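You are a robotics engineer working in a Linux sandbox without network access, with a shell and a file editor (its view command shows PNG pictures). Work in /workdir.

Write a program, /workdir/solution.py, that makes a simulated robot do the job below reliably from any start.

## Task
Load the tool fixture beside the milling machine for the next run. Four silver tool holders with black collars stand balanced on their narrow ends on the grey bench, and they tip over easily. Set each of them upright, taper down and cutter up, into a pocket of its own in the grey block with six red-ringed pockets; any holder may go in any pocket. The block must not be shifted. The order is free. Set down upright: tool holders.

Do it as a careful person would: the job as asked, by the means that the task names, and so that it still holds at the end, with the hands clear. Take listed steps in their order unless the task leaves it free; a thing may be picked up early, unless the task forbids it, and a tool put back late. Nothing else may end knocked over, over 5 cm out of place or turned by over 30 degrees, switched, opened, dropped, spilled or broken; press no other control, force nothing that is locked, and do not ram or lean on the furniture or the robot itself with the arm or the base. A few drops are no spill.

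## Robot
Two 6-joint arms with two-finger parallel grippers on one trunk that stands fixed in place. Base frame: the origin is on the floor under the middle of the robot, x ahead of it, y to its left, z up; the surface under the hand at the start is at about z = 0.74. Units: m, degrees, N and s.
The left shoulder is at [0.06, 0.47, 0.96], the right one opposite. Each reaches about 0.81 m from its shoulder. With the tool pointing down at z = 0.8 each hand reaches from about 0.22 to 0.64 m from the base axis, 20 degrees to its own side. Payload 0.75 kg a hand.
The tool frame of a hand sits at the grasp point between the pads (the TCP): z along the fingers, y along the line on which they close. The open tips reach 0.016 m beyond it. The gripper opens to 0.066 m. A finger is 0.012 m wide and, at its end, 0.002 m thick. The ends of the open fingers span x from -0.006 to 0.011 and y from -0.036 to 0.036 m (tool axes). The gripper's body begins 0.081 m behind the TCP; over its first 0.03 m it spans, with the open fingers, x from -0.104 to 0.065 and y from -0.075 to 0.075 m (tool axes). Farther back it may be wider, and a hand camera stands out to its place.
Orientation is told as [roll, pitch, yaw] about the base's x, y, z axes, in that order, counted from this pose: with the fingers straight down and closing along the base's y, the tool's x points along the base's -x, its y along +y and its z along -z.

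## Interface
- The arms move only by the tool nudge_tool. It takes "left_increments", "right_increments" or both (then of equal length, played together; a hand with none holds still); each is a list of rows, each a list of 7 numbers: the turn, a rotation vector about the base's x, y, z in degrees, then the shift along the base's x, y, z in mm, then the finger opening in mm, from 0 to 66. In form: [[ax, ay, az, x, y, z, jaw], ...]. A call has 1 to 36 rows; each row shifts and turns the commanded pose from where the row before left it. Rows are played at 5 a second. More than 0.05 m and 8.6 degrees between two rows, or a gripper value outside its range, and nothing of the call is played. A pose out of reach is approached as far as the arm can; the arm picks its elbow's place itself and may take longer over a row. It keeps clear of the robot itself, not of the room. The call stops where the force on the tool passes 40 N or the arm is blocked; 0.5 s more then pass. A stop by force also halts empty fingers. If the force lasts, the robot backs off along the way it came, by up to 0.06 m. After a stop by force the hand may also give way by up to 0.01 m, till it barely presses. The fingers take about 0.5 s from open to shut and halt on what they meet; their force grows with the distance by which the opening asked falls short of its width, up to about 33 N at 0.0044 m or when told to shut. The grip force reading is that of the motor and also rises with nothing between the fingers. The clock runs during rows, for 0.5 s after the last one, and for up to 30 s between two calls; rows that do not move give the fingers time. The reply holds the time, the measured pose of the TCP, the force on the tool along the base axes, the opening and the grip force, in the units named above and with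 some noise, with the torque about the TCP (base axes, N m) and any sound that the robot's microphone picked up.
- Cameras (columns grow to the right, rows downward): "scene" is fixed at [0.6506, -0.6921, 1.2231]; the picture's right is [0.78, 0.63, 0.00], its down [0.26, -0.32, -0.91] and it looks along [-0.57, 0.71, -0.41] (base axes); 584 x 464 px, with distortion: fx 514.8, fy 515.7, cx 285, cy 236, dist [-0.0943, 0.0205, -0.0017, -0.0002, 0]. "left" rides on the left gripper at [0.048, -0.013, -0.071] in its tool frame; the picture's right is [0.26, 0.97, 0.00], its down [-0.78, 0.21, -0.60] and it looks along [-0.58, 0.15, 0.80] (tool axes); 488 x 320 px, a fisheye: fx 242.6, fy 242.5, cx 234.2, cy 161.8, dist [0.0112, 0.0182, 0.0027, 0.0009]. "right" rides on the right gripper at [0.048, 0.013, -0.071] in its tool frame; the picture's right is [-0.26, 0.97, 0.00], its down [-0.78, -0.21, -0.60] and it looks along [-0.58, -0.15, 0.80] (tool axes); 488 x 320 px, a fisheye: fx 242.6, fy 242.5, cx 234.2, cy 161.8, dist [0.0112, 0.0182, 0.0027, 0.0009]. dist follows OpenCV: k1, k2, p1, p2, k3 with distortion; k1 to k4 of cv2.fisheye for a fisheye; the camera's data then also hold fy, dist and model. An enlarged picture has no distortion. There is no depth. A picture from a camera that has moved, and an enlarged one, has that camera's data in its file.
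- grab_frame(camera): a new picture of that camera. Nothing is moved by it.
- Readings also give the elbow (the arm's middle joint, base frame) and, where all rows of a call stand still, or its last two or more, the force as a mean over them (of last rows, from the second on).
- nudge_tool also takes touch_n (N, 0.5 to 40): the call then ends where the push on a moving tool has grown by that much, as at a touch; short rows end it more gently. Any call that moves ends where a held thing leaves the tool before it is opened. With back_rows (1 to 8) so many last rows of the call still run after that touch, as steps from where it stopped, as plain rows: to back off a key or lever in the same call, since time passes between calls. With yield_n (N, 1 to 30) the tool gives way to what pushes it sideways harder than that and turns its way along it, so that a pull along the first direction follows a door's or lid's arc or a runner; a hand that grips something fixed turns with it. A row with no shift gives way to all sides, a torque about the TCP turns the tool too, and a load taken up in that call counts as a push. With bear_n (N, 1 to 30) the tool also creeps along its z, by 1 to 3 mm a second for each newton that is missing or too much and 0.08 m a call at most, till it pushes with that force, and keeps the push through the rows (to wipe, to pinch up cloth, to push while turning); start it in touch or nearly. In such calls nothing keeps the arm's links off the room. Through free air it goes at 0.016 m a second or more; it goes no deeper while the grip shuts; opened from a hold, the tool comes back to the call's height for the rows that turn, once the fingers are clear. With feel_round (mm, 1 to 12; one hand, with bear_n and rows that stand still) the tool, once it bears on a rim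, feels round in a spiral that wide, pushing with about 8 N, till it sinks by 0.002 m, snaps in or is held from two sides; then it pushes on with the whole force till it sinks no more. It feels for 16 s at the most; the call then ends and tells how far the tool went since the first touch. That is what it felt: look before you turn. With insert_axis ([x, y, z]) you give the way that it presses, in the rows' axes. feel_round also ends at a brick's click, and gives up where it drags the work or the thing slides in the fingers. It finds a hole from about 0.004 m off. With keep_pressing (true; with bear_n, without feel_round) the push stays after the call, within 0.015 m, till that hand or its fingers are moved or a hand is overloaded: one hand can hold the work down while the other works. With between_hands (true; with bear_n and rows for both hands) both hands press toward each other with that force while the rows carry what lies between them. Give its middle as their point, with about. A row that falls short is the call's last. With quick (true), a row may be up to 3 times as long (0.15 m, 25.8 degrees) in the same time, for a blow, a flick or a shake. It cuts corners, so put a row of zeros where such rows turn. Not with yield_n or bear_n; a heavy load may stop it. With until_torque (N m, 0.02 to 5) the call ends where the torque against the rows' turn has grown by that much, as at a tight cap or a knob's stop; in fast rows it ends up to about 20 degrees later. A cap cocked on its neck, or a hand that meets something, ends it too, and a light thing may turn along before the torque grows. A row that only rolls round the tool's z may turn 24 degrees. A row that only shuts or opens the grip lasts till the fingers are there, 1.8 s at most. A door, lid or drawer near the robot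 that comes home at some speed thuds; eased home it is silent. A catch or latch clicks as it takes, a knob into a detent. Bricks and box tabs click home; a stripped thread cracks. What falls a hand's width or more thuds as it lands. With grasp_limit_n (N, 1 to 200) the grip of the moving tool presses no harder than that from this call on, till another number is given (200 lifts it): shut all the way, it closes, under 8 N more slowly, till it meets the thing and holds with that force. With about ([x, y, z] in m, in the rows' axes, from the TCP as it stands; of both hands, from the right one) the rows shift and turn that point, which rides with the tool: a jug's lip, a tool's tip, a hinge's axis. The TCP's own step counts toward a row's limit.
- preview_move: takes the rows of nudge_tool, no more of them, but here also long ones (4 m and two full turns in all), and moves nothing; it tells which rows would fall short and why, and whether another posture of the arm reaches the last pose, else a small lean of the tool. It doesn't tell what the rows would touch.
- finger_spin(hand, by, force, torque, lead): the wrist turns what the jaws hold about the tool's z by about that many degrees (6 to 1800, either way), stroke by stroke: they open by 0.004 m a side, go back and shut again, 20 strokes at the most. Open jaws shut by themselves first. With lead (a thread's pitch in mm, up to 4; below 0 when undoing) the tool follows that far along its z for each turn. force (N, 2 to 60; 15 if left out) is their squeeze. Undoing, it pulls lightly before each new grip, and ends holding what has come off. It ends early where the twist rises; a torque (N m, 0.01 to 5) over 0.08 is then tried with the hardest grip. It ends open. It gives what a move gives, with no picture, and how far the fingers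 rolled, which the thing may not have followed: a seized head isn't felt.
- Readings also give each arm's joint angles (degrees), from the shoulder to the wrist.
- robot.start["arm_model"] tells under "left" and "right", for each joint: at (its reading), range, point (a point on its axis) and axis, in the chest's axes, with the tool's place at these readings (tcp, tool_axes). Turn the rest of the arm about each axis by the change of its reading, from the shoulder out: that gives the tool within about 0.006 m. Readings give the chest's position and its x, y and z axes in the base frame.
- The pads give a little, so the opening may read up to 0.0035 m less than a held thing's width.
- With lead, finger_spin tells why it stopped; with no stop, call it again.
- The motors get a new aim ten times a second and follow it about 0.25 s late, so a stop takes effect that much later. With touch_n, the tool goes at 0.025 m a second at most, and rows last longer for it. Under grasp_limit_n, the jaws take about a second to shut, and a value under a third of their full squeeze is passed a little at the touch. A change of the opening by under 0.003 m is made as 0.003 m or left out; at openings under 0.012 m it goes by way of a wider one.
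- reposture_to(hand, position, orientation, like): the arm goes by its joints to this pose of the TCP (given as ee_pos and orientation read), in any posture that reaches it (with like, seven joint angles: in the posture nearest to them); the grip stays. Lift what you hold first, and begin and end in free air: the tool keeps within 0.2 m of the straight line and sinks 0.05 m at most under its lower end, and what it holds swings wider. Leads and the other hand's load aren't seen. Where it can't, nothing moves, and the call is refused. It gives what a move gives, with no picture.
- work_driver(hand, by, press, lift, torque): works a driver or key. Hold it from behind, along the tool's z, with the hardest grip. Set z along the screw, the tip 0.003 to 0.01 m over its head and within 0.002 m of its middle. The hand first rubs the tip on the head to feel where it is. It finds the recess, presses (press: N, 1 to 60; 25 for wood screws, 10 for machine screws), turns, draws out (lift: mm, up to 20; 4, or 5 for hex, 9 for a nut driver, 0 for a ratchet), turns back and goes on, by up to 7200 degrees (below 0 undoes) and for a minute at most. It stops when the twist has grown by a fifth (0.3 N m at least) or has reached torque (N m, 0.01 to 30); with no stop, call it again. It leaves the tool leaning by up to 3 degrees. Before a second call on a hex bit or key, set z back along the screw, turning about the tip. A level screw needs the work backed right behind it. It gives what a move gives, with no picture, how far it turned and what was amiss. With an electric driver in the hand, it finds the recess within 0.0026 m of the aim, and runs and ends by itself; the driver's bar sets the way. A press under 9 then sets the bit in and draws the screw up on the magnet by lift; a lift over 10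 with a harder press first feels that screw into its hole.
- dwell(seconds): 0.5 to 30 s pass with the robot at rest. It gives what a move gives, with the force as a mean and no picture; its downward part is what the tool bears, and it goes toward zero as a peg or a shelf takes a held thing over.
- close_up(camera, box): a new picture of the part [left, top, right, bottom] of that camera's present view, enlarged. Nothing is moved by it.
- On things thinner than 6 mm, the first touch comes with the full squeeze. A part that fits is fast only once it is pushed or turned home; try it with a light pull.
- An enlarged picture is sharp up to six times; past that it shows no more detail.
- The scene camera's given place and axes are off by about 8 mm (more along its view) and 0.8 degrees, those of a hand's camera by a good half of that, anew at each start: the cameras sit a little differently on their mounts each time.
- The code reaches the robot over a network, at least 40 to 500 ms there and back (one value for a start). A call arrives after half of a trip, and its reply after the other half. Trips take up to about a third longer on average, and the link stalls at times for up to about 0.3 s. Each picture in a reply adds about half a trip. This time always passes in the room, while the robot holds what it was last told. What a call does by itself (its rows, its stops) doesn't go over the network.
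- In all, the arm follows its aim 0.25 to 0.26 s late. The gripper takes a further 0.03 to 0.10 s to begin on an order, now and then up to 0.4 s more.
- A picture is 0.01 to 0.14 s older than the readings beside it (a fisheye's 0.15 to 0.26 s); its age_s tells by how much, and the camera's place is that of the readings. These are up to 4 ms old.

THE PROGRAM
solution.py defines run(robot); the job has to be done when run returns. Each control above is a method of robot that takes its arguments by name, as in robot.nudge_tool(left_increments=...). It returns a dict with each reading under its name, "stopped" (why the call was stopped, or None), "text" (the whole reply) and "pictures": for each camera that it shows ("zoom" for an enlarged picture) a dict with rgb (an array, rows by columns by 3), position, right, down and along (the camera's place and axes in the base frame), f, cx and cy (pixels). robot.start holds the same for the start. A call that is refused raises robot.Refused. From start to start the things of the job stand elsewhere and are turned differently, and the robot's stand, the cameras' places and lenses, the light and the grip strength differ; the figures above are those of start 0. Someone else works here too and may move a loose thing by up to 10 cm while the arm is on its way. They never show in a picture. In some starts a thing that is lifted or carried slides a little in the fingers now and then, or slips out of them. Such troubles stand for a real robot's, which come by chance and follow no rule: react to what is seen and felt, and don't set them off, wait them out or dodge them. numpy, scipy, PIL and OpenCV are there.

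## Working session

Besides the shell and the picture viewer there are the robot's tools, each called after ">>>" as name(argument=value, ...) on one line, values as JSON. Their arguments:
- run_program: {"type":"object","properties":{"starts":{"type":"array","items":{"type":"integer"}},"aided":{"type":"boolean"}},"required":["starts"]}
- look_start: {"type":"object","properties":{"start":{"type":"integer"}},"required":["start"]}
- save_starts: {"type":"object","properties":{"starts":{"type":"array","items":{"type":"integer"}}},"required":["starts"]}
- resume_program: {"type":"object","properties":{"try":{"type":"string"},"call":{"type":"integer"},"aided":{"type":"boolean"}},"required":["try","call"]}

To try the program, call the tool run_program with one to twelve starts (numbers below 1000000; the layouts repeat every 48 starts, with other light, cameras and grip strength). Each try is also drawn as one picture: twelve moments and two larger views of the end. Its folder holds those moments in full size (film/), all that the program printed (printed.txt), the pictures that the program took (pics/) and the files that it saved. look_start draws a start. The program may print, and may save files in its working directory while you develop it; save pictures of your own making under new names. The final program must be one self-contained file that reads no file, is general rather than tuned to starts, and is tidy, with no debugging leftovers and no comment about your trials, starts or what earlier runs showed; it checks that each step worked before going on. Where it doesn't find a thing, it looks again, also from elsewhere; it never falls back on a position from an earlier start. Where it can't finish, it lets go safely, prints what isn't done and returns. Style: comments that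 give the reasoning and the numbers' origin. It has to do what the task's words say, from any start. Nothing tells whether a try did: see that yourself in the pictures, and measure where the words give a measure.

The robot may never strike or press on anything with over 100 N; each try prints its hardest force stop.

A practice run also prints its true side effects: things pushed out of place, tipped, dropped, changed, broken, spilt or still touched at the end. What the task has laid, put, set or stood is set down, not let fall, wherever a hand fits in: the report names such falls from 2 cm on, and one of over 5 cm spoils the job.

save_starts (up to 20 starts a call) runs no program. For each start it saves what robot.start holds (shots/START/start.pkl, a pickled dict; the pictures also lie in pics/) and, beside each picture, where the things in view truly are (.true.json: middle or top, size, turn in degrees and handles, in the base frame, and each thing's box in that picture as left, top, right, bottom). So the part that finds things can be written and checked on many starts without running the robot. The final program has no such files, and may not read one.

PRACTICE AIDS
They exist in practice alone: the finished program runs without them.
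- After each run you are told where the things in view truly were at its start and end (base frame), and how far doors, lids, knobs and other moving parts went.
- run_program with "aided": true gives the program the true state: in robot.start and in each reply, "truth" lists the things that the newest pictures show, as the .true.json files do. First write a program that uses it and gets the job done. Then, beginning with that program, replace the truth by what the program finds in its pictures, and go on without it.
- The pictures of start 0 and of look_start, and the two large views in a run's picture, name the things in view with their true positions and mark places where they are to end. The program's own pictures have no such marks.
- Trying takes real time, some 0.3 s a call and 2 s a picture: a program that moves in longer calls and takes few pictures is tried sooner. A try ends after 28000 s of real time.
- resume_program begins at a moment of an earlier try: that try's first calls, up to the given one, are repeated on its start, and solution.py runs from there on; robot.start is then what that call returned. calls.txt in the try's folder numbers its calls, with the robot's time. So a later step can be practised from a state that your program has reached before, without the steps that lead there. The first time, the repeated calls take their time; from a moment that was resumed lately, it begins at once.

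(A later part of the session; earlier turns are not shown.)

```bash
cd /workdir; sed -n 1050,1422p solution.py
```

```text
# ---------------------------------------------------------------- planning

TILTS = np.array([0, 12, 24, 34, 44, 52, 60, 66]) * DEG  # beyond, the camera meets the rack
SWINGS = np.arange(-120, 121, 10) * DEG  # of the tool's heading from the arm's bearing
BEST_TILT = 12 * DEG                     # steep grips are surest; this one still shows the lean
PAD_MIDDLE = np.array([2, 0, -3]) * MM   # in the tool frame
JAW_RELEASE = WIDTH[NUT] + 20 * MM       # wider, the fingers would meet a neighbour
HOVER = BENCH + RACK_HEIGHT - FOOT + 16 * MM  # at this height a holder clears the rack
OVER_ALL = BENCH + 185 * MM              # 18 mm over a seated holder's cutter

# Take holder by a part, with arm at the tool pose grip and the jaws this far open, to site.
Move = collections.namedtuple("Move", "holder part arm grip opening site")


def turned(heading, tilt, roll=0.0):
    """The tool's axes when it tilts from straight down toward a heading."""
    return spin(2, heading) @ spin(0, roll) @ spin(1, np.pi - tilt)


def bearing(arm, place):
    """The direction of a place from the arm's shoulder, seen from above."""
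    return np.arctan2(place[..., 1] - arm.shoulder[1], place[..., 0] - arm.shoulder[0])


def attitude(arm, tool):
    """The swing, tilt and roll of a tool pose."""
    heading, roll, tilt = Rotation.from_matrix(tool[:3, :3] @ spin(1, np.pi)).as_euler("ZXY")
    return wrap(heading - bearing(arm, tool[:3, 3])), -tilt, roll


def poses_at(arm, place, point):
    """Tool poses, by tilt and swing, that bring a point of the tool to a place."""
    return pose(turned(bearing(arm, place) + SWINGS, TILTS[:, None]), place) @ shift(-point)


def grips_at(arm, place):
    """The same for taking an upright holder by its nut. Its axis runs through the fingertips,
    and they reach down to 5 mm over the flange, so that it can slide far before it is lost.
    At a large tilt they stay higher, or the nut would lie beside the pads."""
    depths = np.interp(TILTS, (24 * DEG, 52 * DEG), (18 * MM, 11 * MM))
    return shift(-UP * depths[:, None, None]) @ poses_at(arm, place, np.array([1.5, 0, 6]) * MM)


def tightness(room, scale):
    """A cost that is small while room is over a few times scale, and steep below zero."""
    return np.exp(-np.maximum(room, 0) / scale) + 10 * np.maximum(-room, 0) / scale


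def gap_cost(gap):
    """The hand is steered to within about 3 mm, so a gap under 4 mm is ruled out."""
    return np.where(gap < 4 * MM, np.inf, 6 * tightness(gap, 8 * MM))


def gaps_to_balls(tools, opening, balls):
    """The gap between the gripper, at each pose, and the nearest ball (x, y, z, radius)."""
    local = apply(inverse(tools), balls[:, :3])
    solids = gripper_solids(round(opening / MM))
    return np.min([(solid.distance(local) - balls[:, 3]).min(-1) for solid in solids], axis=0)


def gripper_corners(tools, opening):
    return apply(tools, np.vstack([solid.corners for solid in gripper_solids(round(opening / MM))]))


def gaps_to_furniture(cell, points):
    """The gaps between points and the bench, the rack, the robot's stand and the machine."""
    # Measured in pictures: the arms' feet are 0.2 m wide, and the machine's
    # column stands to the left, at least 0.1 m behind the bench.
    column = max([cell.bench_span[1] + 0.1] + [
        on_axis(cell.where(holder), [FLANGE])[0, 0] + 35 * MM for holder in cell.holders])
    gaps = [points[..., 2] - BENCH, cell.gaps_to_props(points),
            np.maximum(column - points[..., 0], 0.17 - points[..., 1])]
    for arm in cell.arms.values():
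        gaps.append(np.linalg.norm(points[..., :2] - arm.shoulder[:2], axis=-1) - 0.1)
    return np.min(gaps, axis=0)


def obstacles(cell, arm, but=None):
    """Balls that cover the other arm and all holders but one."""
    other = cell.other_arm(arm)
    hand = np.column_stack([on_axis(other.tool(), [-0.02, -0.1]), [0.06, 0.12]])
    return np.vstack([hand, other.link_balls(), *map(balls_of, cell.others(but))])


def find_way(cell, arm, target):
    """Poses that lead clear of everything to a target, with what the arm carries.

    The straight way is bent at two points, which are drawn at random, ever closer
    round the best pair. A carried holder isn't tilted more than it has to be."""
    ends = np.array([[*frame[:3, 3], *attitude(arm, frame)] for frame in (arm.tool(), target)])
    ends[:, 3] += bearing(arm, ends)
    carried = cell.held_by(arm)
    balls = obstacles(cell, arm, carried)

    def bent(bends, count):
        shares = [np.interp(np.linspace(0, 1, count), (0, 0.25, 0.75, 1), peak)
                  for peak in ((0, 1, 0, 0), (0, 0, 1, 0))]
        way = np.linspace(*ends, count) + np.transpose(shares) @ bends
        return pose(turned(*np.moveaxis(way[..., 3:], -1, 0)), way[..., :3])

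    def judge(tools):
        corners = gripper_corners(tools, arm.opening)
        gap = np.minimum(gaps_to_balls(tools, arm.opening, balls),
                         gaps_to_furniture(cell, corners).min(-1))
        if carried:
            load = on_axis(tools @ inverse(arm.tool()) @ cell.where(carried), BALLS[:, 0])
            apart = np.linalg.norm(load[..., None, :] - balls[:, :3], axis=-1) - balls[:, 3]
            room = np.minimum(apart.min(-1), gaps_to_furniture(cell, load)) - BALLS[:, 1]
            gap, low = np.minimum(gap, room.min(-1)), 0
        else:  # an empty hand stays over all holders, since one may have been moved
            low = np.maximum(OVER_ALL - corners[..., 2].min(-1), 0)
        margin = arm.margin(tools)
        swing = (np.diff(arm.backward(tools), axis=-2) ** 2).sum((-1, -2)) * tools.shape[-3]
        length = np.linalg.norm(np.diff(tools[..., :3, 3], axis=-2), axis=-1).sum(-1)
        risk = 8 * tightness(gap - 4 * MM, 10 * MM) + 2 * tightness(margin, 3 * DEG) + 50 * low
        return 2 * length + 0.3 * np.sqrt(swing) + risk.mean(-1), gap, margin

    chance, best = np.random.default_rng(len(cell.failures)), np.zeros((2, 6))
    spread = np.array([0.06, 0.06, 0.06, 20 * DEG, 0 if carried else 10 * DEG, 0])
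    for _ in range(3):
        for scale in (1, 0.6, 0.35, 0.2):
            bends = best + scale * spread * chance.normal(size=(60, 2, 6))
            bends[:4] = best + np.array([0, 0.04, 0.08, 0.12])[:, None, None] * np.eye(6)[2] * scale
            best = bends[judge(bent(bends, 21))[0].argmin()]
        way = bent(best, 81)
        _, gap, margin = judge(way)
        if (gap.min() > min(6 * MM, gap[[0, -1]].min() - 2 * MM)
                and margin.min() > min(0, margin[0]) - 3 * DEG):
            return way[1:]
    raise Trouble(f"the {arm.side} arm has no clear way")


def lookout(cell, arm, place, distance, swing, tilt):
    """A pose over all holders, near this swing and tilt, from which the hand camera has
    a place in the part of its view that the fingers leave free, 19 degrees off their line."""
    extras = np.array([0, 0.04, 0.08, 0.14, 0.2, 0.3])
    sights = arm.camera_mount[:3, 3] + np.outer(distance + extras, spin(1, -19 * DEG)[:, 2])
    tools = np.array([poses_at(arm, place, sight) for sight in sights])
    corners = gripper_corners(tools, JAW_OPEN)
    free = ((corners[..., 2].min(-1) > OVER_ALL) & (arm.margin(tools) > 4 * DEG)
            & (gaps_to_furniture(cell, corners).min(-1) > 15 * MM)
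            & (gaps_to_balls(tools, JAW_OPEN, obstacles(cell, arm)) > 15 * MM))
    if not free.any():
        raise Trouble(f"the {arm.side} camera can't be brought to see {place.round(2)}")
    cost = 8 * extras[:, None, None] + 2 * np.abs(TILTS[:, None] - tilt) + np.abs(SWINGS - swing)
    return tools[free][cost[free].argmin()]


def reach_cost(cell, arm, grips, rise):
    """The poses that the hand passes as it comes in along its fingers to these grips and
    lifts by rise (or the reverse), and how hard that is for the arm."""
    tools = np.array([shift(UP * lift) @ grips for lift in (0, rise / 2, rise)]
                     + [grips @ shift(-UP * back) for back in (0.03, 0.06)])
    margin = np.minimum(arm.margin(tools[:3], loaded=True).min(0), arm.margin(tools[3:]).min(0))
    elbow = arm.backward(tools)[..., 2].min(0)
    least = (-1.5 if arm.load else 0.5) * DEG  # a holder never sits in the hand just as planned
    cost = (np.where(margin < least, np.inf, 2 * tightness(margin, 6 * DEG))
            + 6 * tightness(elbow - arm.LOWEST[2], 10 * DEG))  # stops by friction, see paced
    for failed in cell.failures:  # what has failed is tried in another way next time
        apart = (grips - failed)[..., :3, :] / [0.6, 0.6, 0.6, 0.04]
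        cost += 3 * np.exp(-(apart ** 2).sum((-1, -2)))
    return tools, cost


def judge_grips(cell, arm, grips, opening, frames):
    """The cost of taking or leaving an upright holder with these tool poses (by swing),
    and the gap that the gripper then leaves to a holder at each of the frames."""
    tools, cost = reach_cost(cell, arm, grips, HOVER + FOOT - BENCH)
    cost += gap_cost(gaps_to_furniture(cell, gripper_corners(tools, opening)).min((0, -1)))
    gaps = [gaps_to_balls(tools, opening, balls_of(frame)).min(0) for frame in frames]
    return cost + 0.3 * SWINGS ** 2, np.reshape(gaps, (len(frames), *cost.shape))


def distance_over(places, frames):
    """How far places lie from the nearest of the holders at these frames, seen from above."""
    balls = np.reshape([balls_of(frame) for frame in frames], (-1, 4))
    apart = np.linalg.norm(places[..., None, :2] - balls[:, :2], axis=-1) - balls[:, 3]
    return apart.min(-1, initial=1)


def bench_places(cell):
    """Places for a standing holder, 30 mm apart, over the part of the bench that is sure."""
    places = bench_grid(30 * MM, BENCH - FOOT).reshape(-1, 3)
    x, y = places.T[:2]
    return places[(x > cell.bench_span[0]) & (x < cell.bench_span[1]) & (y > -0.5) & (y < 0.3)]


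def edge_cost(cell, place):
    """A holder that topples near the bench's front edge may fall off it."""
    return 2 * tightness(place[0] - cell.bench_span[0], 0.05)


def relay_places(cell):
    """Three places on the bench beside the rack, where one arm can leave a holder for the other."""
    places = bench_places(cell)
    places = places[cell.beside_rack(places) > 55 * MM]
    return np.unique([places[np.hypot(places[:, 0] - x, 0.7 * places[:, 1]).argmin()]
                      for x in cell.bench_span[0] + np.array([0.01, 0.06, 0.12])], axis=0)


def plan(cell):
    """The cheapest moves that seat all standing holders, or else as many as can be.

    Dijkstra's search goes over the sets of taken places, which are the pockets,
    the relay places and the places where the holders stand."""
    frames, holders, fallen = list(shift(np.vstack([cell.seats(), relay_places(cell)]))), {}, set()
    goals, pockets = frozenset(range(len(frames))), frozenset(range(len(POCKETS)))
    for holder in cell.holders:
        if holder.pocket is None:
            frames.append(cell.where(holder))
        if holder.pocket is None and is_fallen(frames[-1]):
            fallen.add(len(frames) - 1)
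        else:
            holders[len(frames) - 1 if holder.pocket is None else holder.pocket] = holder
    places, arms = np.array(frames)[:, :3, 3], list(cell.arms.values())
    openings = [JAW_RELEASE if index in pockets else JAW_OPEN for index in range(len(frames))]

    @functools.lru_cache(maxsize=None)
    def judged(index):
        costs, gaps = map(np.array, zip(*(
            judge_grips(cell, arm, grips_at(arm, places[index]), openings[index], frames)
            for arm in arms)))
        if index in goals:
            gaps[:, [distance_over(places[index], [frame]) < 35 * MM for frame in frames]] = 0
        if index in goals - pockets:
            costs += edge_cost(cell, places[index])
        return costs + 5 * (TILTS[:, None] - BEST_TILT) ** 2, gaps

    @functools.lru_cache(maxsize=None)
    def costs_among(index, others):
        costs, gaps = judged(index)
        return costs + gap_cost(gaps[:, list(others | fallen)].min(1, initial=1))

    ticket, done, best = itertools.count(), set(), (np.inf, [])
    queue = [(0, next(ticket), frozenset(holders), [])]
    while queue and best[0]:
        total, _, taken, moves = heapq.heappop(queue)
        if taken in done:
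            continue
        done.add(taken)
        if len(taken - pockets) < best[0]:
            best = len(taken - pockets), moves
        for source, goal in itertools.product(taken, goals - taken):
            others = taken - {source}
            pick = costs_among(source, others)
            both = pick.min(-1) + costs_among(goal, others).min(-1)
            side, tilt = np.unravel_index(both.argmin(), both.shape)
            if both.min() < np.inf:
                move = source, arms[side], (tilt, pick[side, tilt].argmin()), goal
                # A move as such costs as much as the tightest grip; balancing costs double.
                cost = total + both.min() + (4 if goal in pockets else 8)
                heapq.heappush(queue, (cost, next(ticket), others | {goal}, moves + [move]))
    return [Move(holders.get(source), NUT, arm, grips_at(arm, places[source])[way],
                 openings[source], places[goal]) for source, arm, way, goal in best[1]]


def plan_righting(cell, holder, part):
    """The best way to take a fallen holder by this part, as (cost, move).

    By its nut it can be turned upright. By its flange, at its middle of weight, it
    can only be laid down again where the nut is easier to get at."""
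    frame = cell.where(holder)
    axis, place = frame[:3, 2], on_axis(frame, [part])[0]
    # The hand heads toward the cutter or the foot, tilts in the holder's upright plane,
    # rolls about its axis, and stays back so far that the fingertips clear what it lies on.
    way, tilt, roll, back = (values.ravel() for values in np.meshgrid(
        (1, -1), np.arange(-50, 61, 8) * DEG,
        np.arange(-48, 49, 8) * DEG, np.arange(0, 11, 2) * MM))
    turns = (Rotation.from_rotvec(np.outer(roll, axis)).as_matrix()
             @ turned(np.arctan2(way * axis[1], way * axis[0]), tilt))
    grips = pose(turns, place) @ shift(-PAD_MIDDLE - np.outer(back, UP))
    awkward = 4 * roll ** 2 + (back / (6 * MM)) ** 3
    final = tilt + way * lean(frame)  # the tool's tilt when the holder is upright
    if part == NUT:  # past 66 degrees no pocket is in reach, and past the ends not even the bench
        awkward += np.interp(final / DEG, (-70, 0, 55, 75, 100), (6, 0, 0, 2, 5), np.inf, np.inf)
    else:            # at a small angle the cutter would meet the gripper's body
        awkward += np.where(np.abs(np.cos(final)) > 0.7, np.inf, 9 + 2 * tilt ** 2)
    # The rack's rim can come between the gripper's corners, so it counts as a row of balls.
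    rim = circle(80)[:, :2] / np.abs(circle(80)).max(1, keepdims=True) * RACK_HALF
    rim = apply(cell.where(cell.rack), np.pad(rim, ((0, 0), (0, 1))))
    rim = np.column_stack(np.broadcast_arrays(*rim.T[:2], BENCH + RACK_HEIGHT - 2 * MM, 0))
    options = [(np.inf, None)]
    for arm, play in itertools.product(cell.arms.values(), np.array([10, 7, 4.5]) * MM):
        opening = min(WIDTH[part] + 2 * play, JAW_OPEN)
        tools, cost = reach_cost(cell, arm, grips, max(HOVER - place[2], 0))
        gaps = gaps_to_furniture(cell, gripper_corners(tools, opening)).min(0)
        tips = gripper_corners(np.eye(4), opening)[:, 2] > 0
        cost += awkward + gap_cost(gaps[:, ~tips].min(-1)) + gap_cost(5 * gaps[:, tips].min(-1))
        chosen = np.flatnonzero(cost < np.inf)
        if len(chosen):
            balls = np.vstack([rim, obstacles(cell, arm, holder)])
            gaps = gaps_to_balls(tools[:, chosen], opening, balls)
            cost = cost[chosen] + gap_cost(play) + gap_cost(gaps.min(0))
            grip = grips[chosen[cost.argmin()]]
            options.append((cost.min(), Move(holder, part, arm, grip, opening, None)))
    return min(options, key=lambda option: option[0])


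def next_move(cell):
    """A fallen holder comes first if it is easy to take, else once the others are seated."""
    fallen = [holder for holder in cell.holders
              if holder.pocket is None and is_fallen(cell.where(holder))]
    cost, righting = min((plan_righting(cell, holder, part)
                          for holder in fallen for part in (NUT, FLANGE)),
                         key=lambda option: option[0], default=(np.inf, None))
    return righting if cost < 10 else next(iter(plan(cell)), righting)


def best_bed(cell, holder):
    """A pose in which to lay a held holder down, and the tool's pose for it: with room all
    round, and so that the same arm can then take it by its nut from the cutter's side."""
    arm, places = holder.arm, bench_places(cell)
    places[:, 2] = BENCH + WIDTH[FLANGE] / 2
    # It swivels between the pads as it meets the bench, so the tool can stay fairly steep.
    in_hand = inverse(arm.tool()) @ cell.where(holder)
    angle = np.arctan2(in_hand[0, 2], in_hand[2, 2])
    swivel = np.copysign(np.clip(abs(angle), 50 * DEG, 130 * DEG), angle) - angle
    in_hand = pose(spin(1, swivel), PAD_MIDDLE) @ shift(-PAD_MIDDLE) @ in_hand
    # The holder's frame heads as the tool does, so it lies down forward or backward.
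    headings = bearing(arm, places) + np.arange(-150, 151, 15)[:, None] * DEG
    beds = (pose(spin(2, headings) @ spin(1, np.copysign(90 * DEG, -angle)), places)
            @ shift(-UP * FLANGE)).reshape(-1, 4, 4)
    releases = beds @ inverse(in_hand)
    regrips = pose(turned(np.arctan2(beds[:, 1, 2], beds[:, 0, 2]), -26 * DEG), beds[:, :3, 3])
    balls = on_axis(beds, BALLS[:, 0])
    others = cell.others(holder)
    room = (np.minimum(cell.beside_rack(balls), distance_over(balls, others)) - BALLS[:, 1]).min(-1)
    costs = [gap_cost(room / 4) + 20 * np.abs(beds[:, 0, 3] - 0.4)]
    for grips in (releases, regrips):
        tools, cost = reach_cost(cell, arm, grips, HOVER - BENCH)
        corners = gripper_corners(shift(UP * 20 * MM) @ grips, JAW_OPEN)  # the tips may be low
        gaps = gaps_to_balls(tools, JAW_OPEN, obstacles(cell, arm, holder)).min(0)
        costs.append(cost + gap_cost(gaps_to_furniture(cell, corners).min(-1)) + gap_cost(gaps))
    cost = costs[0] + costs[1] + np.minimum(costs[2], 15)
    if cost.min() == np.inf:
        raise Trouble(f"the {arm.side} arm reaches no place for its holder")
    return beds[cost.argmin()], releases[cost.argmin()]


def best_site(cell, holder, wanted, urgent):
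    """The place and heading at which to set a holder down as it now sits in the fingers."""
    arm, frame = holder.arm, cell.where(holder)
    others = cell.others(holder)
    # It goes straight down if its foot is in a pocket already, or if the matter is urgent.
    foot = on_axis(frame, [FOOT])[0]
    below, pocket = np.append(foot[:2], BENCH - FOOT), cell.pocket_at(foot)
    if pocket is not None and (urgent or foot[2] < BENCH + RACK_HEIGHT):
        return cell.seats()[pocket], np.arctan2(frame[1, 0], frame[0, 0])
    if (urgent and min(cell.beside_rack(below), distance_over(below, others)) > 30 * MM
            and abs(below[0] - np.clip(below[0], *cell.bench_span)) < 15 * MM):
        return below, np.arctan2(frame[1, 0], frame[0, 0])
    bench = bench_places(cell)
    for places in (cell.seats(), bench[cell.beside_rack(bench) > 55 * MM]):
        options = [(np.inf, None, None)]
        for place in [*places, *[wanted] * (wanted is not None)]:
            if distance_over(place, others) > 35 * MM:
                headings = bearing(arm, place) + SWINGS
                grips = pose(spin(2, headings), place) @ inverse(frame) @ arm.tool()
                costs, gaps = judge_grips(cell, arm, grips, JAW_RELEASE, others)
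                # The balls are 2 mm too large, which is given up rather than a planned place.
                costs += gap_cost(gaps.min(0, initial=1) + 2 * MM) + 3 * (place is not wanted)
                costs += (40 if urgent else 2) * np.linalg.norm(place - below)
                if cell.pocket_at(place) is None:  # should it topple, it had better meet nothing
                    room = min(cell.beside_rack(place), distance_over(place, others))
                    costs += 2 * tightness(room, 0.1) + edge_cost(cell, place)
                options.append((costs.min(), place, headings[costs.argmin()]))
        cost, place, heading = min(options, key=lambda option: option[0])
        if cost < np.inf:
            return place, heading
    return None, None
```

```bash
cd /workdir; sed -n 1422,1760p solution.py
```

```text
# ---------------------------------------------------------------- the job

MOST_STEPS = 40    # four to six moves do it when nothing goes wrong
MOST_SETBACKS = 8  # in a row; from the fifth on, all things are first sought anew


class Job:
    """The steps of the work. Each raises Trouble if its check fails."""

    def __init__(self, robot):
        self.cell, self.troubles = Cell(robot), (Trouble, robot.Refused)
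        self.target = np.eye(4)         # the tool pose at which the present step aims
        self.surveyed = False
        self.findable = HOLDER_COUNT    # how many holders the last search came to
        self.rounds = 0                 # how often the moves have run out too early
        self.setbacks = 0               # how many steps in a row have failed

    # ------------------------------------------------------------ getting about

    def travel(self, arm, target):
        arm.follow(find_way(self.cell, arm, target), (22 if arm.load else 32) * MM)

    def look_at(self, arm, place, distance, swing, tilt):
        """A hand camera's picture of a place."""
        self.park(self.cell.other_arm(arm))
        self.travel(arm, lookout(self.cell, arm, place, distance, swing, tilt))
        return self.cell.take(arm.side)

    def park(self, arm):
        """Takes an arm up and to its own side, out of the scene camera's line of sight."""
        eye = self.cell.overview.given_pose[:3, 3]
        sight = unit(np.append(np.mean(WORK_AREA, axis=1), BENCH - FOOT) - eye)
        places = np.array([[0.3, np.sign(arm.shoulder[1]) * y, 1.1] for y in (0.44, 0.66)])
        aside = np.linalg.norm(np.cross(places - eye, sight), axis=1)
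        place = places[np.minimum(aside, 0.12).argmax()]
        # With a holder the tool keeps its tilt, and only the wrist goes to its usual place.
        turn = turned(bearing(arm, place), attitude(arm, arm.tool())[1] if arm.load else 0.0)
        place = place + arm.lengths[2] * (UP + turn[:, 2])
        if np.linalg.norm(arm.tool()[:3, 3] - place) > 0.05:
            self.travel(arm, pose(turn, place))

    def withdraw(self, arm):
        """Opens a hand gently, and takes it back along its fingers and up over all holders."""
        def too_low():
            return OVER_ALL - gripper_corners(arm.tool(), JAW_OPEN)[:, 2].min()

        if arm.jaw < WIDTH[NUT]:
            free = max(JAW_RELEASE, WIDTH[arm.gripped()] + 14 * MM)
            arm.grip(*np.clip(arm.opening + np.array([-3, 1, 5, 13, 25, 52]) * MM, 0, free))
        arm.load = 0
        if too_low() > 5 * MM:
            with contextlib.suppress(Trouble):  # straight up is clear of a holder too
                arm.line(arm.tool() @ shift(-UP * 60 * MM), 12 * MM)
        if too_low() > 5 * MM:
            arm.line(shift(UP * (too_low() + 5 * MM)) @ arm.tool(), 20 * MM)
        if arm.opening < JAW_OPEN - 3 * MM:
            arm.grip(JAW_OPEN)

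    # ------------------------------------------------------------ finding things

    def views(self, attempt):
        """Pictures of the whole bench, one by one: the scene camera's, then those of the free
        hands, beginning where the last step took place, and from other sides at each attempt."""
        cell, last, swing = self.cell, self.target[:2, 3], (0, 60, -60)[attempt % 3] * DEG
        for arm in cell.arms.values():
            self.park(arm)
        yield cell.take("scene")
        # A hand camera's view begins just before the spot and reaches far beyond it.
        spots = list(itertools.product((0.21, 0.38), (0.3, 0.14, 0.02, -0.12, -0.3, -0.46)))
        spots.sort(key=lambda spot: (spot[1] * last[1] < 0, np.linalg.norm(spot - last)))
        for spot in spots:
            arm = cell.arms["left" if spot[1] > 0 else "right"]
            with contextlib.suppress(Trouble):
                yield self.look_at(cell.other_arm(arm) if arm.load else arm,
                                   np.append(spot, BENCH + 0.03), 0.32, swing, 0)

    def locate_rack(self):
        cell = self.cell
        # One that has only been moved is mostly in view, with no need to carry a holder aside.
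        first = [cell.take("scene")] if cell.rack else []
        if not any(map(cell.find_rack, itertools.chain(first, self.views(self.setbacks)))):
            raise Trouble("the rack can't be found")
        cell.see_enlarged(cell.rack)

    def survey(self):
        """Views of the rack in different postures tell each arm's errors apart."""
        cell, self.surveyed = self.cell, False
        cell.start_over()
        for arm in cell.arms.values():
            cell.see(cell.take(arm.side), arm.fingers)
        self.locate_rack()
        for arm in cell.arms.values():
            for swing, tilt in np.array([(0, 15), (-40, 40), (40, 40)]) * DEG:
                with contextlib.suppress(Trouble):
                    picture = self.look_at(arm, cell.where(cell.rack)[:3, 3], 0.27, swing, tilt)
                    cell.see(picture, arm.fingers)
                    cell.review(picture)
        self.surveyed, self.findable, self.setbacks = True, HOLDER_COUNT, 0

    def search(self):
        """Seeks the missing holders."""
        cell = self.cell
        for picture in self.views(self.rounds):
            cell.review(picture)
            if len(cell.holders) < HOLDER_COUNT and picture.camera in cell.arms:
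                cell.find_strays(picture)
            if len(cell.holders) == HOLDER_COUNT:
                break
        self.findable = len(cell.holders)

    def inspect(self, holders):
        """Looks at the rack from several sides till each of these holders has been seen.
        Those that aren't there, or don't sit right, count as seated no more."""
        cell = self.cell
        middle = cell.where(cell.rack)[:3, 3] - UP * FLANGE_UNDERSIDE
        arm = cell.arms["left" if middle[1] > 0 else "right"]
        for swing, tilt in np.array([(0, 24), (-60, 34), (60, 34), (0, 52)]) * DEG:
            if holders:
                picture = self.look_at(arm, middle, 0.24, swing, tilt)
                if cell.see(picture, cell.rack) is False:
                    self.locate_rack()
                    raise Trouble("the rack isn't where it was")
                holders = [holder for holder in holders if not self.sits_right(picture, holder)]
        for holder in holders:
            cell.drop(holder)

    def sits_right(self, picture, holder):
        cell = self.cell
        cell.estimate.loosen(holder, sigmas(2, (2, 2, 0)))
        return (cell.see(picture, holder) and not is_fallen(cell.where(holder))
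                and cell.nut(holder)[2] - cell.seats()[holder.pocket, 2] < 6 * MM)

    # ------------------------------------------------------------ handling a holder

    def pick(self, move):
        """Grips a holder, with a look at each stage of the way, and lifts it."""
        cell, (holder, part, arm, self.target, opening, _) = self.cell, move
        planned = cell.where(holder)

        def grip(back):
            if holder not in cell.holders or len(cell.holders) < self.findable:
                raise Trouble("a holder isn't where it was")
            change = (cell.where(holder) - planned)[:3]
            if np.linalg.norm(change[:, 3]) > 15 * MM or np.linalg.norm(change[:, 2]) > 6 * DEG:
                raise Trouble("a holder isn't quite where it seemed to be")
            return shift(change[:, 3]) @ move.grip @ shift(-UP * back)

        cell.review(self.look_at(arm, planned[:3, 3], 0.17, *attitude(arm, move.grip)[:2]))
        if opening < JAW_OPEN:
            arm.grip(opening)
        for back, step in ((60 * MM, 20 * MM), (25 * MM, 10 * MM), (0, 7 * MM)):
            arm.follow(find_way(cell, arm, grip(back)) if back > 50 * MM
                       else straight(arm.tool(), grip(back)), step)
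            cell.estimate.loosen(holder, sigmas((1, 1, 0), 0))
            if not (cell.see(cell.take(arm.side), holder) or cell.see_enlarged(holder)):
                cell.drop(holder)
            if arm.settle(grip(back), 1.2 * MM + back / 15) > 4 * MM + back / 15:
                raise Trouble(f"the {arm.side} hand doesn't get to its holder")
        arm.grip(*np.minimum(WIDTH[part] + np.array([22, 12, 8, 4, 0, -4, -10]) * MM, opening), 0)
        if abs(arm.opening - WIDTH[part] + 2 * MM) > 4 * MM:  # the pads give by up to 3.5 mm
            raise Trouble("the fingers didn't close where they should")
        frame = cell.where(holder)
        cell.hold(holder, arm, frame[:3, 3], frame[:3, 2], sigmas(1.5, (2, 2, 0)))
        self.observe(holder)
        self.lift(holder)

    def lift(self, holder):
        """Lifts a holder straight up till it clears the rack. A stop takes effect a quarter
        of a second late, so a slow hand is still round a holder that has begun to slip."""
        rise = HOVER - self.cell.nut(holder)[2]
        if rise > 5 * MM:
            holder.arm.line(shift(UP * rise) @ holder.arm.tool(), 4 * MM, load=1)
            self.observe(holder)

    def observe(self, holder):
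        """Sees how a holder sits in the fingers, where it may have slid or swung.
        Returns what the same pictures tell of the rack, as see does."""
        cell, arm = self.cell, holder.arm
        picture, enlarged, before = cell.take(arm.side), cell.enlarge(holder), cell.where(holder)
        # It sits as before, or has slid a little, or hangs at any angle from the pads or tips.
        pads, guesses = apply(arm.tool(), PAD_MIDDLE[None])[0], [(before[:3, 3], before[:3, 2], 8)]
        for upright, lower in ((1, 5 * MM), (1, 20 * MM), (0.35, 5 * MM), (0.65, 5 * MM)):
            axis = unit(upright * UP + (1 - upright) * before[:3, 2])
            guesses.append((pads - UP * lower - axis * arm.gripped(), axis, 12))
        cell.estimate.loosen(holder, sigmas((0.7, 0.2, 0.7), (0.2, 0.7, 0)))
        while not any([cell.see(picture, holder), cell.see(enlarged, holder)]):
            if not guesses and arm.opening < 0.5 * MM:  # a thin cutter may read as little
                cell.drop(holder)
                self.target = arm.tool()
                raise Trouble("a holder has slipped out of the fingers")
            if not guesses:
                cell.put(holder, before, sigmas(3, (3, 3, 0)), arm)
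                raise Trouble("the holder can't be seen in the fingers")
            nut, axis, loose = guesses.pop(0)
            cell.hold(holder, arm, nut, axis, sigmas((loose, 1, loose), (2, loose, 0)))
        verdicts = [cell.see(picture, cell.rack), cell.see(enlarged, cell.rack)]
        return any(verdicts) or (False if False in verdicts else None)

    def lay_down(self, holder):
        """Lays a holder that can't be set upright from its present grip on the bench."""
        cell, arm = self.cell, holder.arm
        self.lift(holder)
        bed, self.target = best_bed(cell, holder)
        self.travel(arm, shift(UP * 0.15) @ self.target)
        self.observe(holder)
        arm.line(shift(UP * 30 * MM) @ self.target, 12 * MM)
        arm.line(self.target, 5 * MM)
        arm.line(self.target, 4 * MM, load=0)
        cell.put(holder, bed, sigmas(8, (6, 6, 0)))  # it may roll a little
        self.withdraw(arm)

    def place(self, holder, wanted=None):
        """Carries a holder to a pocket or a place on the bench, and sets it down there."""
        cell, arm = self.cell, holder.arm
        # One that has slid far isn't carried on: it is set down close by, and taken anew.
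        urgent = arm.gripped() == CUTTER or cell.barely_held(holder) or self.setbacks > 3
        site, heading = best_site(cell, holder, wanted, urgent)
        if site is None or arm.gripped() == FLANGE:
            return self.lay_down(holder)
        pocket = cell.pocket_at(site)

        def resting():
            return pose(spin(2, heading), site if pocket is None else cell.seats()[pocket])

        def over(height):
            return shift(UP * height) @ resting() @ inverse(cell.where(holder)) @ arm.tool()

        def foot():
            """Where the holder's foot is, from where it is to rest."""
            return (on_axis(cell.where(holder), [FOOT]) - on_axis(resting(), [FOOT]))[0]

        self.target, hover = over(0), HOVER - site[2]
        if np.linalg.norm(foot()[:2]) > 12 * MM or resting()[:3, 1] @ arm.tool()[:3, 1] < 0.99:
            self.lift(holder)
            self.travel(arm, over(hover))
        # The play in a pocket shrinks from 11 mm at the pull stud to 1 mm at the flange.
        for height, within in ((hover, 3 * MM), (40 * MM, 2 * MM), (14 * MM, 1.2 * MM)):
            if foot()[2] > height - 10 * MM:
                if height < hover:
                    arm.line(over(height), 8 * MM)
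                if self.observe(holder) is False and not cell.see_enlarged(cell.rack):
                    self.lift(holder)
                    self.locate_rack()
                    raise Trouble("the rack isn't where it was")
                if arm.settle(over(height), within) > within + 4 * MM:
                    self.lift(holder)
                    raise Trouble("a holder doesn't get to its place")
        # Balanced, it tips at 4 degrees: its foot's radius is 5.5 mm, its weight 80 mm up.
        balanced = pocket is None or cell.rack.outline is overturned_rack_outline
        most_lean = (2 if balanced else 5) * DEG
        for depth in np.array([1, 2, 3]) * MM:
            arm.line(over(0), 4 * MM)
            arm.line(over(-depth), 4 * MM, load=0)
            self.observe(holder)
            if foot()[2] < depth + 1 * MM and lean(cell.where(holder)) < most_lean:
                break
            if pocket is None:
                site = site + foot() * [1, 1, 0]
        else:
            self.lift(holder)
            raise Trouble("a holder doesn't come to rest upright")
        cell.put(holder, resting(), STANDING if pocket is None else SEATED, pocket=pocket)
        self.withdraw(arm)
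        if pocket is None:
            cell.review(cell.take(arm.side))
        elif not self.sits_right(cell.take(arm.side), holder):
            self.inspect([holder])

    # ------------------------------------------------------------ the whole

    def advance(self):
        """Takes the next step from whatever state things are in; False if there is none."""
        cell = self.cell
        for arm in cell.arms.values():
            holder = cell.held_by(arm)
            if holder:
                arm.grip(0, 0)
                self.observe(holder)
                self.place(holder)
                return True
            self.withdraw(arm)
        if not self.surveyed or self.setbacks > 4:  # so many suggest a wrong picture of things
            self.survey()
        if len(cell.holders) < self.findable:
            self.search()
        move = next_move(cell)
        if move:
            self.pick(move)
            self.place(move.holder, move.site)
            return True
        self.inspect([holder for holder in cell.holders if holder.pocket is not None])
        # What can't be taken may have been misjudged: it is sought anew, like what is missing.
        for holder in [holder for holder in cell.holders if holder.pocket is None]:
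            cell.drop(holder)
        self.findable, self.rounds = HOLDER_COUNT, self.rounds + 1
        return len(cell.holders) < HOLDER_COUNT and self.rounds < 4

    def work(self):
        for _ in range(MOST_STEPS):
            try:
                if self.setbacks >= MOST_SETBACKS or not self.advance():
                    break
                self.setbacks = 0
            except self.troubles as trouble:
                self.setbacks += 1
                print(f"Going on in another way: {trouble}.")
                self.cell.failures.append(self.target)

    def finish(self):
        """Sets down what is still held, clears the hands, and tells what isn't done."""
        cell = self.cell
        for arm in cell.arms.values():
            holder = cell.held_by(arm)
            if holder:
                with contextlib.suppress(*self.troubles):
                    arm.line(shift(-UP * cell.room_under(holder)) @ arm.tool(), 6 * MM)
                cell.drop(holder)
            with contextlib.suppress(*self.troubles):
                self.withdraw(arm)
                self.park(arm)
        missing = HOLDER_COUNT - sum(holder.pocket is not None for holder in cell.holders)
        print(f"Not done: {missing} of the {HOLDER_COUNT} holders aren't in a pocket." if missing
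              else "All holders sit upright in their pockets.")


def run(robot):
    job = Job(robot)
    try:
        job.work()
    except Exception as error:  # whatever it is, no holder may be left in a hand
        print(f"Giving up: {error!r}.")
    job.finish()
```

>>> run_program(starts=[36,37,38,39,40,41,42,43,44,45,46,47])

```text
start 36: the program ran to its end; ended at 311 s after 171 calls; force stops 0; side effects: none; picture: runs/025_start36/film.png
truly, at the start (base frame, m): tool holder middle [0.367, 0.166, 0.821], turned 126.0 degrees; tool holder rack middle [0.309, -0.029, 0.775], turned 180.0 degrees; tool holder middle [0.411, -0.245, 0.821], turned -128.0 degrees; tool holder middle [0.268, 0.157, 0.821], turned 137.0 degrees; tool holder middle [0.371, 0.28, 0.821], turned -175.0 degrees
truly, at the end (base frame, m): tool holder middle [0.274, 0.041, 0.825], turned 137.0 degrees; tool holder rack middle [0.309, -0.029, 0.775], turned 180.0 degrees; tool holder middle [0.344, -0.099, 0.825], turned -114.0 degrees; tool holder middle [0.344, 0.041, 0.825], turned 18.0 degrees; tool holder middle [0.274, -0.029, 0.825], turned 169.0 degrees; vice jaw middle [0.404, -0.68, 0.806], slid to 0.0 (shut 0.0, open 0.008); vice screw middle [0.428, -0.68, 0.789], turned to -0.0 degrees (shut 0.0, open -720.0); fixture pallet middle [0.37, -0.68, 0.774], turned -90.0 degrees; aluminium blank middle [0.6, -0.453, 0.758], turned -90.0 degrees
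truly, parts that move: vice jaw slides from 0 (shut) to 8 (open) mm: 0 at the start, 0 to 0 on the way, 0 at the end; vice screw turns from 0 (shut) to -720 (open) degrees: -0 at the start, -0 to -0 on the way, -0 at the end; rack clear button slides from 0 (shut) to 3 (open) mm: -0 at the start, -0 to -0 on the way, -0 at the end
Going on in another way: a holder isn't where it was.
All holders sit upright in their pockets.

start 37: the program ran to its end; ended at 354 s after 225 calls; force stops 0; side effects: none; picture: runs/025_start37/film.png
truly, at the start (base frame, m): tool holder middle [0.456, 0.167, 0.821], turned -123.0 degrees; tool holder rack middle [0.305, -0.216, 0.775], turned 4.0 degrees; tool holder middle [0.464, -0.244, 0.821], turned 178.0 degrees; tool holder middle [0.262, 0.099, 0.821], turned -142.0 degrees; tool holder middle [0.463, 0.045, 0.821], turned 14.0 degrees
truly, at the end (base frame, m): tool holder middle [0.265, -0.149, 0.825], turned 155.0 degrees; tool holder rack middle [0.305, -0.216, 0.775], turned 4.0 degrees; tool holder middle [0.34, -0.214, 0.825], turned -152.0 degrees; tool holder middle [0.27, -0.218, 0.825], turned 157.0 degrees; tool holder middle [0.345, -0.283, 0.825], turned 25.0 degrees; fixture pallet middle [0.644, 0.489, 1.309], turned -90.0 degrees; aluminium blank middle [0.644, 0.489, 1.351], turned -90.0 degrees
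truly, parts that move: vice jaw slides from 0 (shut) to 8 (open) mm: 0 at the start, 0 to 0 on the way, 0 at the end; vice screw turns from 0 (shut) to -720 (open) degrees: -0 at the start, -0 to -0 on the way, -0 at the end; rack clear button slides from 0 (shut) to 3 (open) mm: -0 at the start, -0 to -0 on the way, -0 at the end; rack count button slides from 0 (shut) to 3 (open) mm: -0 at the start, -0 to -0 on the way, -0 at the end
All holders sit upright in their pockets.

start 38: the program ran to its end; ended at 280 s after 162 calls; force stops 0; side effects: none; picture: runs/025_start38/film.png
truly, at the start (base frame, m): tool holder middle [0.388, 0.055, 0.821], turned -163.0 degrees; tool holder rack middle [0.39, -0.168, 0.775], turned -48.0 degrees; tool holder middle [0.375, -0.371, 0.821], turned -180.0 degrees; tool holder middle [0.241, 0.178, 0.821], turned -41.0 degrees; tool holder middle [0.278, 0.081, 0.821], turned -178.0 degrees
truly, at the end (base frame, m): tool holder middle [0.315, -0.188, 0.825], turned 148.0 degrees; tool holder rack middle [0.39, -0.168, 0.775], turned -48.0 degrees; tool holder middle [0.465, -0.147, 0.825], turned 171.0 degrees; tool holder middle [0.419, -0.095, 0.825], turned 10.0 degrees; tool holder middle [0.413, -0.193, 0.825], turned -179.0 degrees; fixture pallet middle [0.594, 0.539, 1.309], turned -90.0 degrees; aluminium blank middle [0.594, 0.539, 1.351], turned -90.0 degrees; vice jaw middle [0.354, -0.73, 0.806], slid to 0.0 (shut 0.0, open 0.008); vice screw middle [0.651, 0.539, 1.323], turned to -633.0 degrees (shut 0.0, open -720.0); aluminium blank middle [0.55, -0.503, 0.758], turned -90.0 degrees; vice screw middle [0.377, -0.73, 0.789], turned to -0.0 degrees (shut 0.0, open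 -720.0); fixture pallet middle [0.32, -0.73, 0.774], turned -90.0 degrees
truly, parts that move: vice screw turns from 0 (shut) to -720 (open) degrees: -633 at the start, -633 to -0 on the way, -633 at the end; vice jaw slides from 0 (shut) to 8 (open) mm: 0 at the start, 0 to 0 on the way, 0 at the end; vice screw turns from 0 (shut) to -720 (open) degrees: -633 at the start, -633 to -633 on the way, -633 at the end; vice screw turns from 0 (shut) to -720 (open) degrees: -0 at the start, -0 to -0 on the way, -0 at the end; rack clear button slides from 0 (shut) to 3 (open) mm: -0 at the start, -0 to -0 on the way, -0 at the end; rack count button slides from 0 (shut) to 3 (open) mm: -0 at the start, -0 to -0 on the way, -0 at the end
All holders sit upright in their pockets.

start 39: the program ran to its end; ended at 303 s after 178 calls; force stops 0; side effects: none; picture: runs/025_start39/film.png
truly, at the start (base frame, m): tool holder middle [0.418, 0.07, 0.821], turned 143.0 degrees; tool holder rack middle [0.455, -0.107, 0.775], turned -6.0 degrees; tool holder middle [0.465, -0.44, 0.821], turned -2.0 degrees; tool holder middle [0.303, 0.093, 0.821], turned -149.0 degrees; tool holder middle [0.347, 0.303, 0.821], turned -57.0 degrees
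truly, at the end (base frame, m): tool holder middle [0.483, -0.18, 0.825], turned 171.0 degrees; tool holder rack middle [0.455, -0.107, 0.775], turned -6.0 degrees; tool holder middle [0.413, -0.173, 0.825], turned 5.0 degrees; tool holder middle [0.49, -0.11, 0.825], turned -126.0 degrees; tool holder middle [0.427, -0.034, 0.825], turned -30.0 degrees; vice jaw middle [0.454, -0.73, 0.806], slid to 0.0 (shut 0.0, open 0.008); fixture pallet middle [0.694, 0.539, 1.309], turned -90.0 degrees
truly, parts that move: vice jaw slides from 0 (shut) to 8 (open) mm: 0 at the start, 0 to 0 on the way, 0 at the end; rack clear button slides from 0 (shut) to 3 (open) mm: -0 at the start, -0 to -0 on the way, -0 at the end; vice screw turns from 0 (shut) to -720 (open) degrees: -0 at the start, -0 to -0 on the way, -0 at the end
All holders sit upright in their pockets.

start 40: the program ran to its end; ended at 397 s after 233 calls; force stops 0; side effects: none; picture: runs/025_start40/film.png
truly, at the start (base frame, m): tool holder middle [0.46, 0.145, 0.821], turned 3.0 degrees; tool holder rack middle [0.325, -0.187, 0.775], turned -114.0 degrees; tool holder middle [0.42, -0.506, 0.821], turned -179.0 degrees; tool holder middle [0.268, 0.01, 0.821], turned -29.0 degrees; tool holder middle [0.259, 0.21, 0.821], turned -178.0 degrees
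truly, at the end (base frame, m): tool holder middle [0.276, -0.127, 0.825], turned -67.0 degrees; tool holder rack middle [0.325, -0.187, 0.775], turned -114.0 degrees; tool holder middle [0.247, -0.19, 0.825], turned -104.0 degrees; tool holder middle [0.404, -0.184, 0.825], turned -59.0 degrees; tool holder middle [0.374, -0.248, 0.825], turned -154.0 degrees
truly, parts that move: vice jaw slides from 0 (shut) to 8 (open) mm: 0 at the start, 0 to 0 on the way, 0 at the end; vice screw turns from 0 (shut) to -720 (open) degrees: -0 at the start, -0 to -0 on the way, -0 at the end
All holders sit upright in their pockets.

start 41: the program ran to its end; ended at 534 s after 262 calls; force stops 0; side effects: none; picture: runs/025_start41/film.png
truly, at the start (base frame, m): tool holder middle [0.446, 0.255, 0.821], turned -63.0 degrees; tool holder rack middle [0.376, -0.16, 0.775], turned -97.0 degrees; tool holder middle [0.382, -0.334, 0.821], turned -73.0 degrees; tool holder middle [0.334, 0.095, 0.821], turned -110.0 degrees; tool holder middle [0.414, 0.141, 0.821], turned -34.0 degrees
truly, at the end (base frame, m): tool holder middle [0.45, -0.134, 0.825], turned -73.0 degrees; tool holder rack middle [0.376, -0.16, 0.775], turned -97.0 degrees; tool holder middle [0.302, -0.186, 0.825], turned -7.0 degrees; tool holder middle [0.441, -0.203, 0.825], turned -98.0 degrees; tool holder middle [0.311, -0.117, 0.825], turned -13.0 degrees; vice jaw middle [0.404, -0.68, 0.806], slid to 0.0 (shut 0.0, open 0.008); vice screw middle [0.428, -0.68, 0.789], turned to -0.0 degrees (shut 0.0, open -720.0); fixture pallet middle [0.37, -0.68, 0.774], turned -90.0 degrees
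truly, parts that move: vice jaw slides from 0 (shut) to 8 (open) mm: 0 at the start, 0 to 0 on the way, 0 at the end; vice screw turns from 0 (shut) to -720 (open) degrees: -0 at the start, -0 to -0 on the way, -0 at the end; rack clear button slides from 0 (shut) to 3 (open) mm: -0 at the start, -0 to -0 on the way, -0 at the end
Going on in another way: the right arm was stopped: stopped in row 19 (right hand): the held thing left the tool; the commanded pose is now the measured one.
Going on in another way: the left arm was stopped: stopped in row 18 (left hand): the held thing left the tool; the commanded pose is now the measured one.
All holders sit upright in their pockets.

start 42: the program ran to its end; ended at 368 s after 181 calls; force stops 0; side effects: none; picture: runs/025_start42/film.png
truly, at the start (base frame, m): tool holder middle [0.47, 0.1, 0.821], turned -161.0 degrees; tool holder rack middle [0.38, -0.08, 0.775], turned 0.0 degrees; tool holder middle [0.421, -0.24, 0.821], turned 144.0 degrees; tool holder middle [0.259, 0.071, 0.821], turned -6.0 degrees; tool holder middle [0.351, 0.196, 0.821], turned 82.0 degrees
truly, at the end (base frame, m): tool holder middle [0.415, -0.01, 0.825], turned -174.0 degrees; tool holder rack middle [0.38, -0.08, 0.775], turned 0.0 degrees; tool holder middle [0.345, -0.15, 0.825], turned 179.0 degrees; tool holder middle [0.415, -0.08, 0.825], turned -8.0 degrees; tool holder middle [0.345, -0.01, 0.825], turned 136.0 degrees; vice jaw middle [0.404, -0.68, 0.806], slid to 0.0 (shut 0.0, open 0.008); vice screw middle [0.427, -0.68, 0.789], turned to -0.0 degrees (shut 0.0, open -720.0); fixture pallet middle [0.37, -0.68, 0.774], turned -90.0 degrees
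truly, parts that move: vice jaw slides from 0 (shut) to 8 (open) mm: 0 at the start, 0 to 0 on the way, 0 at the end; vice screw turns from 0 (shut) to -720 (open) degrees: -0 at the start, -0 to -0 on the way, -0 at the end; rack clear button slides from 0 (shut) to 3 (open) mm: -0 at the start, -0 to -0 on the way, -0 at the end
Going on in another way: a holder isn't where it was.
All holders sit upright in their pockets.

start 43: the program ran to its end; ended at 349 s after 169 calls; force stops 0; side effects: none; picture: runs/025_start43/film.png
truly, at the start (base frame, m): tool holder middle [0.449, 0.029, 0.821], turned 25.0 degrees; tool holder rack middle [0.318, -0.161, 0.775], turned -18.0 degrees; tool holder middle [0.46, -0.417, 0.821], turned -107.0 degrees; tool holder middle [0.346, 0.042, 0.821], turned -162.0 degrees; tool holder middle [0.302, 0.151, 0.821], turned 106.0 degrees
truly, at the end (base frame, m): tool holder middle [0.264, -0.217, 0.825], turned -27.0 degrees; tool holder rack middle [0.318, -0.161, 0.775], turned -18.0 degrees; tool holder middle [0.352, -0.172, 0.825], turned -76.0 degrees; tool holder middle [0.331, -0.238, 0.825], turned -133.0 degrees; tool holder middle [0.306, -0.084, 0.825], turned 132.0 degrees; vice jaw middle [0.404, -0.73, 0.806], slid to 0.0 (shut 0.0, open 0.008); vice screw middle [0.427, -0.73, 0.789], turned to -0.0 degrees (shut 0.0, open -720.0); fixture pallet middle [0.37, -0.73, 0.774], turned -90.0 degrees
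truly, parts that move: vice jaw slides from 0 (shut) to 8 (open) mm: 0 at the start, 0 to 0 on the way, 0 at the end; vice screw turns from 0 (shut) to -720 (open) degrees: -0 at the start, -0 to -0 on the way, -0 at the end; rack clear button slides from 0 (shut) to 3 (open) mm: -0 at the start, -0 to -0 on the way, -0 at the end; rack count button slides from 0 (shut) to 3 (open) mm: -0 at the start, -0 to -0 on the way, -0 at the end
All holders sit upright in their pockets.

start 44: the program ran to its end; ended at 297 s after 164 calls; force stops 0; side effects: none; picture: runs/025_start44/film.png
truly, at the start (base frame, m): tool holder middle [0.405, -0.04, 0.821], turned -6.0 degrees; tool holder rack middle [0.336, -0.256, 0.775], turned 99.0 degrees; tool holder middle [0.413, -0.437, 0.821], turned 108.0 degrees; tool holder middle [0.324, -0.026, 0.821], turned 69.0 degrees; tool holder middle [0.311, 0.132, 0.821], turned -4.0 degrees
truly, at the end (base frame, m): tool holder middle [0.411, -0.279, 0.825], turned 21.0 degrees; tool holder rack middle [0.336, -0.256, 0.775], turned 99.0 degrees; tool holder middle [0.273, -0.302, 0.825], turned 140.0 degrees; tool holder middle [0.399, -0.21, 0.825], turned 87.0 degrees; tool holder middle [0.33, -0.221, 0.825], turned -59.0 degrees
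truly, parts that move: vice screw turns from 0 (shut) to -720 (open) degrees: -0 at the start, -0 to -0 on the way, -0 at the end; rack clear button slides from 0 (shut) to 3 (open) mm: -0 at the start, -0 to -0 on the way, -0 at the end; vice jaw slides from 0 (shut) to 8 (open) mm: 0 at the start, 0 to 0 on the way, 0 at the end
All holders sit upright in their pockets.

start 45: the program ran to its end; ended at 269 s after 165 calls; force stops 0; side effects: none; picture: runs/025_start45/film.png
truly, at the start (base frame, m): tool holder middle [0.454, 0.198, 0.821], turned 5.0 degrees; tool holder rack middle [0.312, -0.092, 0.775], turned 178.0 degrees; tool holder middle [0.354, -0.375, 0.821], turned -54.0 degrees; tool holder middle [0.24, 0.079, 0.821], turned -71.0 degrees; tool holder middle [0.355, 0.146, 0.821], turned 31.0 degrees
truly, at the end (base frame, m): tool holder middle [0.279, -0.022, 0.825], turned 24.0 degrees; tool holder rack middle [0.312, -0.092, 0.775], turned 178.0 degrees; tool holder middle [0.275, -0.161, 0.825], turned -17.0 degrees; tool holder middle [0.347, -0.093, 0.825], turned -61.0 degrees; tool holder middle [0.349, -0.023, 0.825], turned -31.0 degrees; fixture pallet middle [0.644, 0.539, 1.309], turned -90.0 degrees; vice jaw middle [0.404, -0.73, 0.806], slid to 0.0 (shut 0.0, open 0.008); vice screw middle [0.427, -0.73, 0.789], turned to -0.0 degrees (shut 0.0, open -720.0); fixture pallet middle [0.37, -0.73, 0.774], turned -90.0 degrees
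truly, parts that move: vice jaw slides from 0 (shut) to 8 (open) mm: 0 at the start, 0 to 0 on the way, 0 at the end; vice screw turns from 0 (shut) to -720 (open) degrees: -0 at the start, -0 to -0 on the way, -0 at the end
All holders sit upright in their pockets.

start 46: the program ran to its end; ended at 291 s after 168 calls; force stops 0; side effects: none; picture: runs/025_start46/film.png
truly, at the start (base frame, m): tool holder middle [0.471, 0.04, 0.821], turned -126.0 degrees; tool holder rack middle [0.313, -0.192, 0.775], turned -2.0 degrees; tool holder middle [0.457, -0.475, 0.821], turned 157.0 degrees; tool holder middle [0.383, 0.064, 0.821], turned -30.0 degrees; tool holder middle [0.318, 0.168, 0.821], turned -172.0 degrees
truly, at the end (base frame, m): tool holder middle [0.346, -0.263, 0.825], turned -81.0 degrees; tool holder rack middle [0.313, -0.192, 0.775], turned -2.0 degrees; tool holder middle [0.348, -0.193, 0.825], turned -159.0 degrees; tool holder middle [0.278, -0.191, 0.825], turned -68.0 degrees; tool holder middle [0.28, -0.121, 0.825], turned -152.0 degrees
truly, parts that move: vice jaw slides from 0 (shut) to 8 (open) mm: 0 at the start, 0 to 0 on the way, 0 at the end; vice screw turns from 0 (shut) to -720 (open) degrees: -0 at the start, -0 to -0 on the way, -0 at the end; rack clear button slides from 0 (shut) to 3 (open) mm: -0 at the start, -0 to -0 on the way, -0 at the end
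All holders sit upright in their pockets.

start 47: the program ran to its end; ended at 357 s after 202 calls; force stops 0; side effects: none; picture: runs/025_start47/film.png
truly, at the start (base frame, m): tool holder middle [0.385, 0.116, 0.821], turned -40.0 degrees; tool holder rack middle [0.338, -0.126, 0.775], turned 22.0 degrees; tool holder middle [0.362, -0.401, 0.821], turned 5.0 degrees; tool holder middle [0.227, 0.073, 0.821], turned 54.0 degrees; tool holder middle [0.407, 0.328, 0.821], turned 11.0 degrees
truly, at the end (base frame, m): tool holder middle [0.344, -0.048, 0.825], turned -58.0 degrees; tool holder rack middle [0.338, -0.126, 0.775], turned 22.0 degrees; tool holder middle [0.332, -0.204, 0.825], turned 43.0 degrees; tool holder middle [0.371, -0.113, 0.825], turned 53.0 degrees; tool holder middle [0.279, -0.074, 0.825], turned 8.0 degrees; vice jaw middle [0.404, -0.73, 0.806], slid to 0.0 (shut 0.0, open 0.008); vice screw middle [0.428, -0.73, 0.789], turned to -0.0 degrees (shut 0.0, open -720.0); fixture pallet middle [0.37, -0.73, 0.774], turned -90.0 degrees
truly, parts that move: vice jaw slides from 0 (shut) to 8 (open) mm: 0 at the start, 0 to 0 on the way, 0 at the end; vice screw turns from 0 (shut) to -720 (open) degrees: -0 at the start, -0 to -0 on the way, -0 at the end
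Going on in another way: the right arm was stopped: stopped in row 22 (right hand): the held thing left the tool; the commanded pose is now the measured one.
All holders sit upright in their pockets.
```

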